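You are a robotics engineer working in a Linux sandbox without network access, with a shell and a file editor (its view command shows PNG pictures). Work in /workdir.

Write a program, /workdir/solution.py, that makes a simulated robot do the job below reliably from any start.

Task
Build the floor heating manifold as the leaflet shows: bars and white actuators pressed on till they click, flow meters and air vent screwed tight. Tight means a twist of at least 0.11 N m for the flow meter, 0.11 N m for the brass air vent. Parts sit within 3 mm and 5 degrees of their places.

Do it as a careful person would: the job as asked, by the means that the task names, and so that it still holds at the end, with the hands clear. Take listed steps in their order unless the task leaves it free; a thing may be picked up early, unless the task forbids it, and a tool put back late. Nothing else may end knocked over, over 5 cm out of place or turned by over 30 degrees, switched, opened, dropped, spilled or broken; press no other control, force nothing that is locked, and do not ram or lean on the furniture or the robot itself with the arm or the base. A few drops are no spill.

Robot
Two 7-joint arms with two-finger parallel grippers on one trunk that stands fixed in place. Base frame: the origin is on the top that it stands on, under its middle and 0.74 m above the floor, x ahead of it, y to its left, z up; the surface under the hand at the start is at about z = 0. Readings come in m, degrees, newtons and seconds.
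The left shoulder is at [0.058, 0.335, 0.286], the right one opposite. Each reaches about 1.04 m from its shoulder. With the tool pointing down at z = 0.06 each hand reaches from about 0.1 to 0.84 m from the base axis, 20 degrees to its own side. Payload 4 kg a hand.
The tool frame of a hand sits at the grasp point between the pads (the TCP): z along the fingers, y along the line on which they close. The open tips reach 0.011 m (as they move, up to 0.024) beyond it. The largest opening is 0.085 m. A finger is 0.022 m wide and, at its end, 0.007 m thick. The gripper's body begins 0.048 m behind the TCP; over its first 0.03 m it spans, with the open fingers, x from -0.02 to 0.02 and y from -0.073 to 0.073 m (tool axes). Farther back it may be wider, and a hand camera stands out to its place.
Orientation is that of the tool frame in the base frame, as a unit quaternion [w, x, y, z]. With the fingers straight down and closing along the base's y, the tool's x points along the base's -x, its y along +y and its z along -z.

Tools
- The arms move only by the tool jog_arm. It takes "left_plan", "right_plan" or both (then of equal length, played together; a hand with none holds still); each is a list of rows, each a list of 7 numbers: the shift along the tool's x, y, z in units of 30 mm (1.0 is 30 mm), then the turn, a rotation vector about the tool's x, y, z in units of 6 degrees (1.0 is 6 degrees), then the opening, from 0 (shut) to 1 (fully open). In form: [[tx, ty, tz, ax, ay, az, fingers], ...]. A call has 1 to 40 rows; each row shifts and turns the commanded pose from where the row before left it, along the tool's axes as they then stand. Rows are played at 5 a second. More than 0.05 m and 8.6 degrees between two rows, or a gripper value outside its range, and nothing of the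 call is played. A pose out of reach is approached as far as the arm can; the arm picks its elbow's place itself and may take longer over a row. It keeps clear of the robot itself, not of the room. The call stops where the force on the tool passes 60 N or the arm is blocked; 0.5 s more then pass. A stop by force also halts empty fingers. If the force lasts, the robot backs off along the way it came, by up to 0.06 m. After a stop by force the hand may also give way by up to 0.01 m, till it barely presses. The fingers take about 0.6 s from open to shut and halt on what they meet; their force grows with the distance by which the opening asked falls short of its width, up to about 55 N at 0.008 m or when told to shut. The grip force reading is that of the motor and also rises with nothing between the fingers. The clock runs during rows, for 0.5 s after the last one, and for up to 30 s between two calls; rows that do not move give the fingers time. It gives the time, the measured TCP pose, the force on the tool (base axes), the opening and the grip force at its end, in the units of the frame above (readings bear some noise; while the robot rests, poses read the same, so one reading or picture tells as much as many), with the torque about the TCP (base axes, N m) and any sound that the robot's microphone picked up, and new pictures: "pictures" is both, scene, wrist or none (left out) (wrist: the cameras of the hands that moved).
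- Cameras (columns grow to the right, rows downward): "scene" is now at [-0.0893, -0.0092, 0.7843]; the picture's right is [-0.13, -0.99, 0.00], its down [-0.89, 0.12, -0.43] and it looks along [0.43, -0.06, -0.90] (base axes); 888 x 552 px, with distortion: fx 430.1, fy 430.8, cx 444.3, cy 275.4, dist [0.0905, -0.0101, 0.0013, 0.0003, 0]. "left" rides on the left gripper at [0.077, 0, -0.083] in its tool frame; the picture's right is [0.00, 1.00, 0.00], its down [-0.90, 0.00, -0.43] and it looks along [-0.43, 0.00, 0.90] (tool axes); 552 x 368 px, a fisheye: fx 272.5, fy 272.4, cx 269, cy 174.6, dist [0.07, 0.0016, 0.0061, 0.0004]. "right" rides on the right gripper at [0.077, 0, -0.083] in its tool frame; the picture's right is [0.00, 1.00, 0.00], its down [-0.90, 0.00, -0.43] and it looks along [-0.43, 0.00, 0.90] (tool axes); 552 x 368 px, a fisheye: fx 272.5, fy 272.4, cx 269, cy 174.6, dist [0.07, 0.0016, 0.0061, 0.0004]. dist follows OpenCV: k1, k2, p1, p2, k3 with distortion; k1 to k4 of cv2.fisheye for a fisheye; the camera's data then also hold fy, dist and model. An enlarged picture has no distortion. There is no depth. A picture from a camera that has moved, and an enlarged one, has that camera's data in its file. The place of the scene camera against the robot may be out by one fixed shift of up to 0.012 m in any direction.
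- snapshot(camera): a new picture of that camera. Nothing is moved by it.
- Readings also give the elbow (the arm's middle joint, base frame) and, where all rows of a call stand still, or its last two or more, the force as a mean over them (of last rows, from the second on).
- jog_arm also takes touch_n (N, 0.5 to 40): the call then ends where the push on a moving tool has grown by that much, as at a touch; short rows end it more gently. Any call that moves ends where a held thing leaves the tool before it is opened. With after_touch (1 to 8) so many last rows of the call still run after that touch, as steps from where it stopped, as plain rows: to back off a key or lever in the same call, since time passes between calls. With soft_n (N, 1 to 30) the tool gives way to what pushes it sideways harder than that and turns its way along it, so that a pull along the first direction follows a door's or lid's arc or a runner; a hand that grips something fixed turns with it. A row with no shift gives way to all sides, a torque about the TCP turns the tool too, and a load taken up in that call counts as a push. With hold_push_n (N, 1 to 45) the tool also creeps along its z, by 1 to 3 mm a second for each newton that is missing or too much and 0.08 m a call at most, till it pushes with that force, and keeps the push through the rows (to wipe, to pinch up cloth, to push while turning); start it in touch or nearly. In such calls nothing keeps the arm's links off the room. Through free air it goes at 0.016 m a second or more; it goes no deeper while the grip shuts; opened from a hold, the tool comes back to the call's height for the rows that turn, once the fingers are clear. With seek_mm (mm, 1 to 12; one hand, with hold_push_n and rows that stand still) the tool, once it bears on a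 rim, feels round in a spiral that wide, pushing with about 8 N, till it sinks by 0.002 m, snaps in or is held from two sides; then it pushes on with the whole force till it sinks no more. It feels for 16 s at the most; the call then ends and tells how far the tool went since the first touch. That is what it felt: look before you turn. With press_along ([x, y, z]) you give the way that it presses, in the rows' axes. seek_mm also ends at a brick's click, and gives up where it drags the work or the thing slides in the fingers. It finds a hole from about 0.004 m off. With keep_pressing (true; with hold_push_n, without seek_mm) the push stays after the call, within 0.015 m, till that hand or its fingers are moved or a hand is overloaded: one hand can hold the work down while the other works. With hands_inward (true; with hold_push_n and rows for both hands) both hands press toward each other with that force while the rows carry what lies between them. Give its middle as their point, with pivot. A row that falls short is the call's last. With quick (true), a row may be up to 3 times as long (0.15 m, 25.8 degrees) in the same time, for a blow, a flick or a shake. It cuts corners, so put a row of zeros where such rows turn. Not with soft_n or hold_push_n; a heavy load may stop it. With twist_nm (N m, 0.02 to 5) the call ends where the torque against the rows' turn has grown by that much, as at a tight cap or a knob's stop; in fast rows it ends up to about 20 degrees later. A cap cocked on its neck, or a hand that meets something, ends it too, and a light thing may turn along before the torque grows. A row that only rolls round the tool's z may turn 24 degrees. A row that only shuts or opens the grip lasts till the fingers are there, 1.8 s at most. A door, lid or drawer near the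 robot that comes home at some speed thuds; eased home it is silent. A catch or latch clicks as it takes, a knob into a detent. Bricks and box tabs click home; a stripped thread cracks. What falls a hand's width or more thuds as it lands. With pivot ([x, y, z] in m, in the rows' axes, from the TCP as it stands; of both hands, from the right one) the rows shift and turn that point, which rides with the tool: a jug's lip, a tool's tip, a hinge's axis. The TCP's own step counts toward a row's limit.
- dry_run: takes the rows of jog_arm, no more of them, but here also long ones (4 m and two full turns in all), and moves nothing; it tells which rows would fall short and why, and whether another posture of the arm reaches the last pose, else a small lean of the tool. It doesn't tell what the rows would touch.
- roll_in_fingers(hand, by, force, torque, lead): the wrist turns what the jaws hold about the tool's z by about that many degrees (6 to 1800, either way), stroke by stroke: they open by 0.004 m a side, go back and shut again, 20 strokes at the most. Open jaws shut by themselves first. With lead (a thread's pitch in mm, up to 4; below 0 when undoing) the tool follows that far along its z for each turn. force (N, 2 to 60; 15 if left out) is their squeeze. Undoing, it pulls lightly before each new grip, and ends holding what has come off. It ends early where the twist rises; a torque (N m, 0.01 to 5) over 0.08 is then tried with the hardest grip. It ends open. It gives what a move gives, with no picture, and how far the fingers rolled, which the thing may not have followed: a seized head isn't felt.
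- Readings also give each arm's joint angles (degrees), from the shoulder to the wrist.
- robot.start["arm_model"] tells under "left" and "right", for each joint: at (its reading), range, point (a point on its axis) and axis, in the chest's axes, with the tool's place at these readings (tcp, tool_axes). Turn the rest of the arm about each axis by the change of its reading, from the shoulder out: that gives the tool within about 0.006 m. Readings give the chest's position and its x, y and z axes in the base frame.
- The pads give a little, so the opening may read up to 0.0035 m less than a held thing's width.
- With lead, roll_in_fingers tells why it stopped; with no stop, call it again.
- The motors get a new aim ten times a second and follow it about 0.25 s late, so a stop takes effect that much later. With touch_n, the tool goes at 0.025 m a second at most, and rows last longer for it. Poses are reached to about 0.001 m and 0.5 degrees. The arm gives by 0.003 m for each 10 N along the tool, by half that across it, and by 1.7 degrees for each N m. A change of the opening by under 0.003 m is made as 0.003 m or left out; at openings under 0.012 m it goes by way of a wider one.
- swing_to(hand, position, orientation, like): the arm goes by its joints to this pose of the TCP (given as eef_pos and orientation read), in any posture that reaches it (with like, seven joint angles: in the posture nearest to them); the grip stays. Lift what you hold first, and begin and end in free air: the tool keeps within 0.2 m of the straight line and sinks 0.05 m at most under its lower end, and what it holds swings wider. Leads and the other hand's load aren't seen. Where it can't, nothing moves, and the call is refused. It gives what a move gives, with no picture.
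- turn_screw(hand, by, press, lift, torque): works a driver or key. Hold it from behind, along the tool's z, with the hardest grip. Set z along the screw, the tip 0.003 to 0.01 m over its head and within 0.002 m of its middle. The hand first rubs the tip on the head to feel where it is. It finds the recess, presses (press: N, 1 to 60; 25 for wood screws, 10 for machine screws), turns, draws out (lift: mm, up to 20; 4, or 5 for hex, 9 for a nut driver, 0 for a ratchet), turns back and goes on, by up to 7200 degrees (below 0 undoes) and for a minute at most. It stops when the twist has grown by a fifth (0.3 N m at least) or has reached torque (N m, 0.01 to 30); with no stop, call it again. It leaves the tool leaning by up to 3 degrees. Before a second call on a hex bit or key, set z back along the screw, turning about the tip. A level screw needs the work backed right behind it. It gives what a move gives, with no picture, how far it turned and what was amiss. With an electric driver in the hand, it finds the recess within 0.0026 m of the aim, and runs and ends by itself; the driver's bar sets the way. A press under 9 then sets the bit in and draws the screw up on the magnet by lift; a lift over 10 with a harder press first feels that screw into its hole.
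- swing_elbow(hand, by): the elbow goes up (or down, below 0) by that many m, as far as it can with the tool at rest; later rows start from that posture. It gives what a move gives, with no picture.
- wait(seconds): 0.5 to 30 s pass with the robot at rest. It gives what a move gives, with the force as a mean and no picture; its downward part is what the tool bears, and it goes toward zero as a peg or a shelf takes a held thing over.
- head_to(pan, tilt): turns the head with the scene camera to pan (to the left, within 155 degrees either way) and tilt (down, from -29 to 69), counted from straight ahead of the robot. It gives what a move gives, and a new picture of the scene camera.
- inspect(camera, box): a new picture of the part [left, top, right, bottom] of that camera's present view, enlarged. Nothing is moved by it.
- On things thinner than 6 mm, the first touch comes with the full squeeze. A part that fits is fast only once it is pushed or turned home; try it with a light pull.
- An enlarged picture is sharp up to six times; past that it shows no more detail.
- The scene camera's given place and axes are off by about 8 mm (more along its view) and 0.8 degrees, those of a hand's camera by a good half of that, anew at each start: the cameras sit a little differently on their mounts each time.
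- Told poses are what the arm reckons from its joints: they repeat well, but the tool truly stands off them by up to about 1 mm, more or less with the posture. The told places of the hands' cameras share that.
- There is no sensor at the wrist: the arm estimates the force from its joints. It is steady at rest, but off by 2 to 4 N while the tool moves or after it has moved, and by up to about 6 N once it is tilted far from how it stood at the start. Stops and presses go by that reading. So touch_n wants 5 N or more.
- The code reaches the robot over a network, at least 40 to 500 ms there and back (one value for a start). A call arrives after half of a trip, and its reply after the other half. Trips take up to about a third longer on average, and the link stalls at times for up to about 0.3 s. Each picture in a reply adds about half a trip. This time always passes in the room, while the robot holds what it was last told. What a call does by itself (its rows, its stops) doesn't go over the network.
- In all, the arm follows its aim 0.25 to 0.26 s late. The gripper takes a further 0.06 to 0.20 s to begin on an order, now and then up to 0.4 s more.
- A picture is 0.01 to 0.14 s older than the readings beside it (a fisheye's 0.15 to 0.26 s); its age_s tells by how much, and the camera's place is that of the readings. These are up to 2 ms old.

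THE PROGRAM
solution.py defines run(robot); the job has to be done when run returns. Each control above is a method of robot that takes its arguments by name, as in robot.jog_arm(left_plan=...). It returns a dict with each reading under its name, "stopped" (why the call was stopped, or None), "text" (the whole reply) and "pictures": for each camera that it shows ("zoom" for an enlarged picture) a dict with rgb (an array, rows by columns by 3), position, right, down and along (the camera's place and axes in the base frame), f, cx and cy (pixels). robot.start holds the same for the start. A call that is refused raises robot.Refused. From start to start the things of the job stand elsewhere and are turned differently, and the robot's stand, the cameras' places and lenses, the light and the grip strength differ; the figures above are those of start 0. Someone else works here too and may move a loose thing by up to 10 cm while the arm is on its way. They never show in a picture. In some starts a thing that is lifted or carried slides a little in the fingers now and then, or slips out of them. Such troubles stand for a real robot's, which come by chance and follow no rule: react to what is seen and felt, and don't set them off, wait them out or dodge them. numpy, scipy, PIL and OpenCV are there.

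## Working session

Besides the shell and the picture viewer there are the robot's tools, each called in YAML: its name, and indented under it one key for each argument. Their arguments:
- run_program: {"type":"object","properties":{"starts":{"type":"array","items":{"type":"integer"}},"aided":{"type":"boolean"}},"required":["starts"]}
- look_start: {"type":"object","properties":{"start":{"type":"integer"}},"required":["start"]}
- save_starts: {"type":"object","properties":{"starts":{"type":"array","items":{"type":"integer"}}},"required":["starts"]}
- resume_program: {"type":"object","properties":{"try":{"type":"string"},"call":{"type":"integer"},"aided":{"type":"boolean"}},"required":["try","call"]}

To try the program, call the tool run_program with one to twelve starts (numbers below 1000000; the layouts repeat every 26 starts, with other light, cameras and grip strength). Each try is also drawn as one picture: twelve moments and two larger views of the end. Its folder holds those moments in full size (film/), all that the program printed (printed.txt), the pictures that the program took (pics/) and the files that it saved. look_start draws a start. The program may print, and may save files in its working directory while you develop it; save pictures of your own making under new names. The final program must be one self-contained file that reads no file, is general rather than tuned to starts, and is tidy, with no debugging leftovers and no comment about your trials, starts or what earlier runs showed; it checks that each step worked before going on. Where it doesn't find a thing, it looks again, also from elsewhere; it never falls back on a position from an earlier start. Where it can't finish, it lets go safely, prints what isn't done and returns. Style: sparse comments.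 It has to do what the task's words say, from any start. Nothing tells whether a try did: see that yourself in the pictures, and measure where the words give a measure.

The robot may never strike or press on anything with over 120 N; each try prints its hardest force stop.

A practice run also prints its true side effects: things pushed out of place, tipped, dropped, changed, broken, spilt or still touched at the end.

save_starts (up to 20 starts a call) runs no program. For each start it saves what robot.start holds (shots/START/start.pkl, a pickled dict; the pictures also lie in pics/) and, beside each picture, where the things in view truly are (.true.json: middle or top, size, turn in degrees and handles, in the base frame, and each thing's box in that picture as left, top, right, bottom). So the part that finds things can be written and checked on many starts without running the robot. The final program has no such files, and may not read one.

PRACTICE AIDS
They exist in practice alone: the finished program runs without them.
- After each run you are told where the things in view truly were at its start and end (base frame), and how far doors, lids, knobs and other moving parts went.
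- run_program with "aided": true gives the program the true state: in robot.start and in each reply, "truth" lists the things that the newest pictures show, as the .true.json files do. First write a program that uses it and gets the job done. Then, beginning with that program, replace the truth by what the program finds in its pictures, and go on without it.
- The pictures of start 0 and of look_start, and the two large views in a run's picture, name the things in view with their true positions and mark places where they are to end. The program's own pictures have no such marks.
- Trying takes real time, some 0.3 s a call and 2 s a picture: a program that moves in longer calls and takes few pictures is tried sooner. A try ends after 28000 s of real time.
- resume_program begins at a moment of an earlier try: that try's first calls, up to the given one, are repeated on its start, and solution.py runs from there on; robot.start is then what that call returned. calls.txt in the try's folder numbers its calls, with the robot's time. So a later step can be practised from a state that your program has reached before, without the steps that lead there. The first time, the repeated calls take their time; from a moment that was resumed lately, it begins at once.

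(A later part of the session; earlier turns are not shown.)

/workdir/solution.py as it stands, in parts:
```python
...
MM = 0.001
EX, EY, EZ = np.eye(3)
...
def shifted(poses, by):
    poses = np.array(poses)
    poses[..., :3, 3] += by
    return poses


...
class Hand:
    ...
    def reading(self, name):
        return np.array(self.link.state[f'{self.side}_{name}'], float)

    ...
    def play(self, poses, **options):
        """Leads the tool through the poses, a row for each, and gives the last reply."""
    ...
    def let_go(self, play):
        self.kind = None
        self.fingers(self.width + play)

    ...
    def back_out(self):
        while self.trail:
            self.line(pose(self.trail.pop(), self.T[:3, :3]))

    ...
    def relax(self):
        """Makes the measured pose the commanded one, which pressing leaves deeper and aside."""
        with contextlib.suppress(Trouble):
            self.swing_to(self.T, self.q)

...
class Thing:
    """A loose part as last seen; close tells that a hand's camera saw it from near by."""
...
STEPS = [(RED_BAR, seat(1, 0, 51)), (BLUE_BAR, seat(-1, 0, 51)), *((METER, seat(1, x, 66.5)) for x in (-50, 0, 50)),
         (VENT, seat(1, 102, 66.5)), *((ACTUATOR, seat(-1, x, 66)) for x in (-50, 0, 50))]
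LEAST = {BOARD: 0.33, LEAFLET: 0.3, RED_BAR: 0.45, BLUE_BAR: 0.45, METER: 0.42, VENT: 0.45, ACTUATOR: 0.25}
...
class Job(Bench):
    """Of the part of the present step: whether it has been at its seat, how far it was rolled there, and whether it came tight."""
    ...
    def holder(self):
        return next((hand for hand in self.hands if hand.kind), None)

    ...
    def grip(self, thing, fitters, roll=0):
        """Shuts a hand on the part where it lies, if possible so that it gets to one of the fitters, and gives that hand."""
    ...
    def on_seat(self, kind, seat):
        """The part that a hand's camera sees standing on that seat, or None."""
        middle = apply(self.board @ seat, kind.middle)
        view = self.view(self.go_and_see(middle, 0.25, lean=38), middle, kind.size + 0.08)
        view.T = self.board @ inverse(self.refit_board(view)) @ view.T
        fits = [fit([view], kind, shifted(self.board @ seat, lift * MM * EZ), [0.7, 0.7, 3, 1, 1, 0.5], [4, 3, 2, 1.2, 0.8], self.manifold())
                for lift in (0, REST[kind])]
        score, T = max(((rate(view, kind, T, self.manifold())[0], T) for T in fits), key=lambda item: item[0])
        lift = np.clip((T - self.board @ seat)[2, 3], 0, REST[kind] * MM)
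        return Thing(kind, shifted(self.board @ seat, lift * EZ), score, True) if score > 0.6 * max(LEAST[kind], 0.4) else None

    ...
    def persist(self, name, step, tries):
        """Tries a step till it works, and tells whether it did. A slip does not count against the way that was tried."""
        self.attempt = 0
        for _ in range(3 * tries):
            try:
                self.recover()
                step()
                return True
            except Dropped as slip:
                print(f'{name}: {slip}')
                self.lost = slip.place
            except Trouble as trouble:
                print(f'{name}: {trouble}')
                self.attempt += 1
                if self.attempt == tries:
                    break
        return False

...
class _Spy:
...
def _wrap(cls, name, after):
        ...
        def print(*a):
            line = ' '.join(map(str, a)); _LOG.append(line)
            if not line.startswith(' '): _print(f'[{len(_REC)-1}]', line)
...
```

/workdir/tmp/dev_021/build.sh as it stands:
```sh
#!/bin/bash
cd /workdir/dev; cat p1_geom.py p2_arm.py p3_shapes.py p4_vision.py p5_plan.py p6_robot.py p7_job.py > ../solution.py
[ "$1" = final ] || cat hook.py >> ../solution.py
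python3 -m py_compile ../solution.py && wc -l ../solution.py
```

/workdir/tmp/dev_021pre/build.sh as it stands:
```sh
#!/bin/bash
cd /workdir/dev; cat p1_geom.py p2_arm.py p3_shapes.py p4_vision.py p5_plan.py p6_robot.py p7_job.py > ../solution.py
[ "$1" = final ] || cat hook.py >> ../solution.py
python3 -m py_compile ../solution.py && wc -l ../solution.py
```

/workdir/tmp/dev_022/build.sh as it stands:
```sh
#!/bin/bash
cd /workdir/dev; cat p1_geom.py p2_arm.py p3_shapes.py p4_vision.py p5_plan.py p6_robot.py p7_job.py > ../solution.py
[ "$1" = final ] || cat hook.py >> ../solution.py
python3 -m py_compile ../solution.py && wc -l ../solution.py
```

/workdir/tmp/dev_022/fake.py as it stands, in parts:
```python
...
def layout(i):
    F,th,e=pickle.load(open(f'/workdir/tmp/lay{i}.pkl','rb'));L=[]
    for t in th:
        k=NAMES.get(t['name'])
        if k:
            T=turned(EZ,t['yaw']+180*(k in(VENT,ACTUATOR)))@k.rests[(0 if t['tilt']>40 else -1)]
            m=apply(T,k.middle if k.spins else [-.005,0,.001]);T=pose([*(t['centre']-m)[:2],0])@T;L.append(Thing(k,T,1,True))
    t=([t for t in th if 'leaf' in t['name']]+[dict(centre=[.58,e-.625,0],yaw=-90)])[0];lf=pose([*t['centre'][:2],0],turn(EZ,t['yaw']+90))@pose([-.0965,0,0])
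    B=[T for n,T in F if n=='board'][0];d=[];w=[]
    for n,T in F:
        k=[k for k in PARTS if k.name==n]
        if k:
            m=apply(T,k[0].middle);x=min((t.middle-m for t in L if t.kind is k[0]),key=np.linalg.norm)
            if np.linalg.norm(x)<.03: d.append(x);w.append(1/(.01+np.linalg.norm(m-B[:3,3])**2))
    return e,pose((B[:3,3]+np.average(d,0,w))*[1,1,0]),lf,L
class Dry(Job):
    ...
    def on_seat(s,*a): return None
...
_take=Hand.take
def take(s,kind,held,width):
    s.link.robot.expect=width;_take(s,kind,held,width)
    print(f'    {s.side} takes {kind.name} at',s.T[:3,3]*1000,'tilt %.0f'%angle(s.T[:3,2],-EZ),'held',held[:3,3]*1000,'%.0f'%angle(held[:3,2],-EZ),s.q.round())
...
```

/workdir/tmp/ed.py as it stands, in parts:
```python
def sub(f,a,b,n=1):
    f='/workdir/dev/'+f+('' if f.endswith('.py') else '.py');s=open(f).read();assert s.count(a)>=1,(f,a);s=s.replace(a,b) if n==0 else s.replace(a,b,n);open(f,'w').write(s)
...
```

```bash
cd /workdir; grep -l 'heard: pop\|snap fingers' runs/0*/log.txt; grep -h -B7 -A9 'heard: pop\|snap fingers' runs/022*17*/log.txt | grep -v 'travel\|^        \|refit_board' | cut -c1-190; grep -h 'on_seat score' runs/0*/log.txt | cut -c1-140
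```

```text
runs/022_start17/log.txt
  [345] 848s cpu 0.3 check_held right w 24.3 p [-0.2  0.3 42.4] axis [  6.2  -0.  -57. ] score 0.48 err [-0.2 -0.9 -0.3] tilt 0.3/0
  [347] 850s cpu 0.3 check_held right w 24.3 p [-0.   0.3 42.2] axis [  6.2   0.1 -57. ] score 0.48 err [ 0.7 -0.5  0.1] tilt 0.1/0
      [349] jog_arm stopped in row 6 (right hand): the force on the tool changed by as much as was asked; the commanded pose now lies on the row's line, as far along as the tool got
  [349] 854s cpu 1.2 set_on right over seat [-0.  -0.3  5.9] F [3.  0.2 1. ] q [ 23.  25. -26. 121.  24.  32. -37.]
  [353] 865s cpu 0.0 start_thread [-0.3  0.3 49.5] q [ 24.  28. -24. 114.  16.  42. -28.]
      [354] roll_in_fingers heard: pop fingers rolled: 41.0 stopped: it has come off its thread and is still held
      [355] roll_in_fingers heard: snap fingers rolled: 579.0
      [356] roll_in_fingers fingers rolled: 0.0 stopped: the grip shut on nothing
  [356] tighten FAILED the fingers found nothing to turn
  [356] build FAILED the fingers found nothing to turn
flow meter: the fingers found nothing to turn
      [358] jog_arm heard: pop
  [363] 962s cpu 0.9 on_seat score 0.78 lift 3.7 err [0.6 0.2 0.3] tilt 0.0/0
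  [373] 983s cpu 0.3 approach flow meter err [-0.5 -0.6  0.3] tilt 0.0/0 F [-0.4 -0.6  2.9]
  [375] 988s cpu 1.1 grip left w 16.0 p [ 0.  0. 53.] axis [  0.    0.  -57.3]
      [376] roll_in_fingers fingers rolled: 534.0 stopped: the twist at the wrist rose to the torque asked for
  [376] 1031s cpu 0.0 tighten [341.3 -74.8 122.7] q [ 38.  39. -28.  92.  22.  54.  27.]
  [113] 296s cpu 0.8 on_seat score 0.67 lift 1.5 err [ 1.5  0.9 -5.5] tilt 0.0/7
  [469] 1329s cpu 0.8 on_seat score 0.29 lift 0.0 err [27.8 39.4 54. ] tilt 0.0/0
  [513] 1553s cpu 1.1 on_seat score 0.29 lift 0.0 err [44.7  5.1 54.2] tilt 0.0/0
  [520] 1562s cpu 1.0 on_seat score 0.28 lift 0.0 err [44.7  5.1 54.2] tilt 0.0/0
  [528] 1573s cpu 1.1 on_seat score 0.32 lift 0.0 err [44.7  5.1 54.2] tilt 0.0/0
  [292] 759s cpu 0.8 on_seat score 0.28 lift 7.5 err [  0.2 -49.3   8.1] tilt 0.0/0
  [363] 962s cpu 0.9 on_seat score 0.78 lift 3.7 err [0.6 0.2 0.3] tilt 0.0/0
  [177] 450s cpu 0.7 on_seat score 0.26 lift 6.5 err [41.5 -0.7 61.1] tilt 0.0/0
```

```bash
cd /workdir; cat > tmp/e7.py <<'EOF'
import sys; sys.path.insert(0,'/workdir/tmp')
from ed import *
sub('p7_job',"if score > 0.6 * max(LEAST[kind], 0.4) else None","if score > 0.38 else None")
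sub('fake','def take(s,kind,held,width):','def take(s,kind,held,width,top):')
sub('fake','_take(s,kind,held,width)','_take(s,kind,held,width,top)')
sub('p7_job','''            except Trouble as trouble:
''','''            except (Trouble, ValueError, ArithmeticError, IndexError, cv2.error) as trouble:
''')
EOF
python3 tmp/e7.py
cat > dev/stress3.py <<'EOF'


# ---- dev: scores of on_seat with and without the part; pulls parts out to exercise make_good
_build3, _rate3, _SC = Job.build, rate, []
def rate(*a, **k):
    r = _rate3(*a, **k); _SC.append(r[0]); return r
_SEEN = set()
def _build(self):
    kind, seat = STEPS[len(self.fitted)]
    if len(self.fitted) not in _SEEN and not self.holder():
        _SEEN.add(len(self.fitted))
        self.on_seat(kind, seat); print('SCORE empty', kind.name, round(max(_SC[-2:]), 2))
    _build3(self)
    self.fitted.pop()
    try:
        self.on_seat(kind, seat); print('SCORE there', kind.name, round(max(_SC[-2:]), 2))
        if len(self.fitted) in (1, 3, 8):
            hand = self.grip(Thing(kind, self.board @ seat, 1, True), self.hands)
            hand.kind = None
            n = self.link.clicks
            for _ in range(12):
                if self.link.clicks == n and hand.reading('wrist_force')[2] > -45:
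                    hand.play([shifted(hand.T, 2 * MM * EZ)])
            print('PULLED', kind.name, n, self.link.clicks, hand.reading('wrist_force'))
            hand.relax()
            hand.let_go(11 * MM)
            hand.back_out()
    except Trouble as e:
        print('stress trouble', e)
    self.fitted.append((kind, seat))
Job.build = _build
_wrap(Job, 'press_again', lambda s, r, seat: f'{seat[:3,3]*1000} clicks {s.link.clicks}')
EOF
dev/build.sh; cd /workdir; (OPENBLAS_NUM_THREADS=1 timeout 500 python3 dev/fake.py 10 2>&1 | grep -hv takes | grep -v '^ ' | tail -8); cat dev/stress3.py >> solution.py
```

```text
2047 ../solution.py
layout 10 edge 0.45
```

```bash
cd /workdir; cat dev/fake.py | cut -c1-200; (OPENBLAS_NUM_THREADS=1 timeout 400 python3 dev/fake.py 10 > tmp/f10.txt 2>&1; grep -hv takes tmp/f10.txt | tail -12 | cut -c1-200)
```

```text
# kinematic stand-in for the robot: catches plain errors and planning failures; vision is replaced by the layout's truth
import sys,pickle,json,time
src=''.join(open(f'/workdir/dev/{f}.py').read() for f in 'p1_geom p2_arm p3_shapes p4_vision p5_plan p6_robot p7_job'.split())
exec(compile(src,'/workdir/solution.py','exec'))
np.set_printoptions(suppress=True,precision=1,linewidth=200)
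NAMES={'red manifold bar':RED_BAR,'blue manifold bar':BLUE_BAR,'flow meter':METER,'valve actuator':ACTUATOR,'brass air vent':VENT}

class Refused(Exception): pass
class Fake:
    Refused=Refused
    def __init__(s,i):
        s.start=pickle.load(open(f'/workdir/shots/{i}/start.pkl','rb'));s.st={k:v for k,v in s.start.items() if k!='pictures'}
        s.arm={h:Arm(s.start['arm_model'][h],pose(s.start['chest position'])) for h in('left','right')};s.n=0;s.expect=0;s.deg=0
    def put(s,h,q):
        T=s.arm[h].fk(q);s.st.update({h+'_joint angles':q,h+'_eef_pos':T[:3,3],h+'_orientation':np.roll(Rotation.from_matrix(T[:3,:3]).as_quat(),1)})
    def reply(s,**k): s.n+=1;return {**s.st,'stopped':None,**k}
    def swing_to(s,hand,position,orientation,like):
        s.deg+=np.abs(np.array(like)-s.st[hand+'_joint angles']).max()
        for h in s.job.hands:
            if h.side==hand and h.kind: s.high.append(max(apply(h.arm.fk(q)@h.held,h.kind.middle)[2] for q in np.linspace(h.q,like,5))*1000)
        s.put(hand,np.array(like));return s.reply()
    def head_to(s,pan,tilt): s.st['head pan, tilt']=[pan,tilt];return s.reply()
    def jog_arm(s,left_plan=None,right_plan=None,**o):
        h='left' if left_plan else 'right';rows=left_plan or right_plan;a=s.arm[h];q=np.array([s.st[h+'_joint angles']],float);T=a.fk(q[0]);stop=None
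        for r in rows:
            assert np.linalg.norm(r[:3])*.03<=.05 and np.linalg.norm(r[3:6])*6<=8.6 and 0<=r[6]<=1,r
            T=T@pose(np.array(r[:3])*.03,rotation(np.radians(np.array(r[3:6])*6)));q,ok=a.track(q,T)
            if a.room(q)[0]<0: print('      JOINT LIMIT',h,q.round());stop='limit';break
        s.put(h,q[0]);s.st[h+'_wrist_force']=[0,0,0];g=rows[-1][6]*.085
        if g>0 or s.expect: s.st[h+'_grip_width']=g or s.expect;s.expect=0
        return s.reply(heard='snap' if o.get('hold_push_n') else None,stopped=stop)
    def roll_in_fingers(s,**k): return s.reply(**{'fingers rolled':abs(k['by']),'stopped':'torque asked for'})
def layout(i):
    F,th,e=pickle.load(open(f'/workdir/tmp/lay{i}.pkl','rb'));L=[]
    for t in th:
        k=NAMES.get(t['name'])
        if k:
            T=turned(EZ,t['yaw']+180*(k in(VENT,ACTUATOR)))@k.rests[(0 if t['tilt']>40 else -1)]
            m=apply(T,k.middle if k.spins else [-.005,0,.001]);T=pose([*(t['centre']-m)[:2],0])@T;L.append(Thing(k,T,1,True))
    t=([t for t in th if 'leaf' in t['name']]+[dict(centre=[.58,e-.625,0],yaw=-90)])[0];lf=pose([*t['centre'][:2],0],turn(EZ,t['yaw']+90))@pose([-.0965,0,0])
    B=[T for n,T in F if n=='board'][0];d=[];w=[]
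    for n,T in F:
        k=[k for k in PARTS if k.name==n]
        if k:
            m=apply(T,k[0].middle);x=min((t.middle-m for t in L if t.kind is k[0]),key=np.linalg.norm)
            if np.linalg.norm(x)<.03: d.append(x);w.append(1/(.01+np.linalg.norm(m-B[:3,3])**2))
    return e,pose((B[:3,3]+np.average(d,0,w))*[1,1,0]),lf,L
class Dry(Job):
    def view(s,*a): return None
    def survey_room(s,v): s.edge,s.board,s.leaflet,s.loose=s.lay
    def set_up(s):
        s.edge=s.lay[0]
        for hand in s.hands: hand.line(shifted(hand.T,max(0,.41-hand.T[2,3])*EZ))
        for hand in s.hands: s.park(hand)
        s.link.call('head_to',pan=0,tilt=62);s.survey_room(0)
        for hand in s.hands:
            for heading in (0,90,180,270): s.go_and_see(apply(s.board,BOARD.middle),.33,[hand],20,heading)
    def find(s,kind):
        ts=[t for t in s.loose if t.kind is kind]
        if not ts: raise KeyError
        t=max(ts,key=lambda t:t.score+RANDOM.random());s.go_and_see(t.middle,.2+kind.size);return t
    def check_held(s,*a): pass
    def approach(s,hand,thing,grasp,vias):
        for via in vias: hand.line(shifted(thing.T@grasp,via));hand.mark()
    def refit_board(s,*a): return s.board
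    def look_over(s,*a): pass
    def on_seat(s,*a): return None
    def height(s,*a): return 0
_take=Hand.take
def take(s,kind,held,width,top):
    s.link.robot.expect=width;_take(s,kind,held,width,top)
    print(f'    {s.side} takes {kind.name} at',s.T[:3,3]*1000,'tilt %.0f'%angle(s.T[:3,2],-EZ),'held',held[:3,3]*1000,'%.0f'%angle(held[:3,2],-EZ),s.q.round())
Hand.take=take
_travel=Bench.travel
def travel(s,hand,ways):
    try:
        r=s.link.robot;n=len(r.high);q=hand.q;T=hand.T;k=_travel(s,hand,ways)
        if r.high[n:] and max(r.high[n:])>195: print('   HIGH',sys._getframe(1).f_code.co_name,hand.kind.name,hand.side,np.array(r.high[n:]).round(),T[:3,3]*1000,q.round(),'->',hand.T[:3,3]*1000,hand.
        return k
    except Trouble:
        m=s.mover(hand);print('   PROBLEM travel from',sys._getframe(1).f_code.co_name,hand.side,'n',len(ways),'q',hand.q.round(),'gap',m.arm_gap(np.array([hand.q]))*1000,m.tool_gap(hand.T[None])*1000
Bench.travel=travel
if __name__=='__main__':
  for i in map(int,sys.argv[1:]):
    t0=time.time();r=Fake(i);job=Dry(r);job.lay=layout(i);r.job=job;r.high=[];print('layout',i,'edge %.2f'%job.lay[0])
    if not job.persist('PROBLEM setup',job.set_up,3): continue
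    for kind,seat_ in STEPS:
        try:
            if not job.persist('PROBLEM '+kind.name,job.build,3): print('FAILED');job.fitted.append((kind,seat_))
        except KeyError: print('    missing',kind.name);job.fitted.append((kind,seat_))
    print('  calls',r.n,'swing s %.0f'%(r.deg/22),'time %.0f'%(time.time()-t0),'carry n',len(r.high),np.percentile(r.high,[10,50,90,100]).round())
layout 10 edge 0.45
   HIGH hand_over actuator left [340. 347. 352. 359. 359.] [ 221.  -353.6   98.4] [ 79.  54.  -0.  61.   8.  51. -26.] -> [280.  71. 110.] [  6.  40.  -0. 130. -64.  56. -12.]
    missing actuator
  calls 361 swing s 298 time 88 carry n 82 [ 93. 132. 181. 359.]
```

run_program:
  starts: [3,14]
  aided: true

```text
start 3: the program ran to its end; ended at 2245 s after 907 calls; force stops 1, the hardest at 61 N; side effects: none; picture: runs/023_start3/film.png
truly, at the start (base frame, m): red manifold bar middle [0.261, 0.029, 0.018], turned 10.0 degrees; blue manifold bar middle [0.317, -0.595, 0.018], turned -159.0 degrees; flow meter middle [0.438, -0.102, 0.012], turned -86.0 degrees; valve actuator middle [0.171, -0.104, 0.02], turned 107.0 degrees; flow meter middle [0.333, 0.155, 0.012], turned -15.0 degrees; valve actuator middle [0.242, -0.35, 0.02], turned -19.0 degrees; flow meter middle [0.463, 0.133, 0.012], turned -88.0 degrees; valve actuator middle [0.157, -0.397, 0.02], turned -17.0 degrees; brass air vent middle [0.246, 0.122, 0.015], turned -72.0 degrees; manifold leaflet middle [0.583, -0.222, 0.133], turned -89.0 degrees
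truly, at the end (base frame, m): red manifold bar middle [0.342, -0.172, 0.052], turned -90.0 degrees; blue manifold bar middle [0.248, -0.171, 0.052], turned -90.0 degrees; flow meter middle [0.342, -0.226, 0.095], turned 15.0 degrees; valve actuator middle [0.248, -0.225, 0.092], turned -128.0 degrees; flow meter middle [0.342, -0.126, 0.095], turned -60.0 degrees; valve actuator middle [0.248, -0.125, 0.092], turned 72.0 degrees; flow meter middle [0.342, -0.176, 0.095], turned -117.0 degrees; valve actuator middle [0.248, -0.175, 0.092], turned 60.0 degrees; brass air vent middle [0.342, -0.278, 0.094], turned 50.0 degrees
[41] SCORE empty red bar 0.11
[98] SCORE there red bar 0.77
[100] SCORE empty blue bar 0.1
[153] SCORE there blue bar 0.78
[167] PULLED blue bar 2 1 [ 0.8 -0.3 -4.1]
[184] SCORE empty flow meter 0.18
[239] SCORE there flow meter 0.84
[241] SCORE empty flow meter 0.19
[291] SCORE there flow meter 0.72
[303] PULLED flow meter 2 1 [ 0.5  1.2 -5.1]
[330] SCORE empty flow meter 0.21
[364] flow meter: the flow meter slipped out of the fingers
[406] flow meter: the flow meter slipped out of the fingers
[429] flow meter: the flow meter slipped out of the fingers
[517] SCORE there flow meter 0.86
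[519] SCORE empty air vent 0.15
[575] SCORE there air vent 0.64
[577] SCORE empty actuator 0.06
[624] SCORE there actuator 0.79
[626] SCORE empty actuator 0.05
[682] SCORE there actuator 0.83
[684] SCORE empty actuator 0.04
[738] actuator: the actuator slipped out of the fingers
[778] actuator: the actuator slipped out of the fingers
[832] SCORE there actuator 0.83
[846] PULLED actuator 5 4 [ 0.2 -0.6  2.8]
[907] The manifold is built.
[907] calls 907 cpu 294 wall 2319

start 14: the program ran to its end; ended at 1768 s after 726 calls; force stops 1, the hardest at 60 N; side effects: none; picture: runs/023_start14/film.png
truly, at the start (base frame, m): red manifold bar middle [0.317, 0.412, 0.018], turned 81.0 degrees; blue manifold bar middle [0.422, -0.377, 0.018], turned 10.0 degrees; flow meter middle [0.369, 0.224, 0.012], turned -158.0 degrees; valve actuator middle [0.078, -0.192, 0.02], turned 50.0 degrees; flow meter middle [0.133, 0.154, 0.012], turned -62.0 degrees; valve actuator middle [0.232, -0.269, 0.02], turned 40.0 degrees; flow meter middle [0.146, 0.443, 0.012], turned -97.0 degrees; valve actuator middle [0.351, -0.242, 0.02], turned 66.0 degrees; brass air vent middle [0.414, -0.033, 0.015], turned 77.0 degrees; manifold leaflet middle [0.603, 0.018, 0.133], turned -84.0 degrees
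truly, at the end (base frame, m): red manifold bar middle [0.342, 0.029, 0.052], turned -90.0 degrees; blue manifold bar middle [0.248, 0.029, 0.052], turned -90.0 degrees; flow meter middle [0.342, -0.025, 0.095], turned 80.0 degrees; valve actuator middle [0.248, -0.025, 0.092], turned -121.0 degrees; flow meter middle [0.342, 0.025, 0.095], turned 2.0 degrees; valve actuator middle [0.248, 0.025, 0.092], turned -120.0 degrees; flow meter middle [0.342, 0.075, 0.095], turned -107.0 degrees; valve actuator middle [0.248, 0.075, 0.092], turned -82.0 degrees; brass air vent middle [0.342, -0.077, 0.094], turned 134.0 degrees
[41] SCORE empty red bar 0.09
[90] SCORE there red bar 0.82
[92] SCORE empty blue bar 0.1
[140] SCORE there blue bar 0.77
[155] PULLED blue bar 2 1 [-3.  3. -4.]
[161] pressing home again: the right arm was stopped: stopped (right hand): the held thing left the tool; the commanded pose is now the measured one
[193] SCORE empty flow meter 0.18
[247] SCORE there flow meter 0.82
[249] SCORE empty flow meter 0.18
[304] SCORE there flow meter 0.85
[317] PULLED flow meter 2 1 [ 0.9  0.4 -5.9]
[344] SCORE empty flow meter 0.13
[359] flow meter: the flow meter slipped out of the fingers
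[377] flow meter: the flow meter slipped out of the fingers
[395] flow meter: the flow meter slipped out of the fingers
[452] SCORE there flow meter 0.85
[454] SCORE empty air vent 0.15
[500] SCORE there air vent 0.78
[503] SCORE empty actuator 0.05
[521] actuator: the actuator slipped out of the fingers
[566] SCORE there actuator 0.82
[568] SCORE empty actuator 0.05
[618] SCORE there actuator 0.81
[620] SCORE empty actuator 0.05
[664] SCORE there actuator 0.8
[676] PULLED actuator 5 4 [-0.4  2.4 -0.2]
[726] The manifold is built.
[726] calls 726 cpu 201 wall 1769
```

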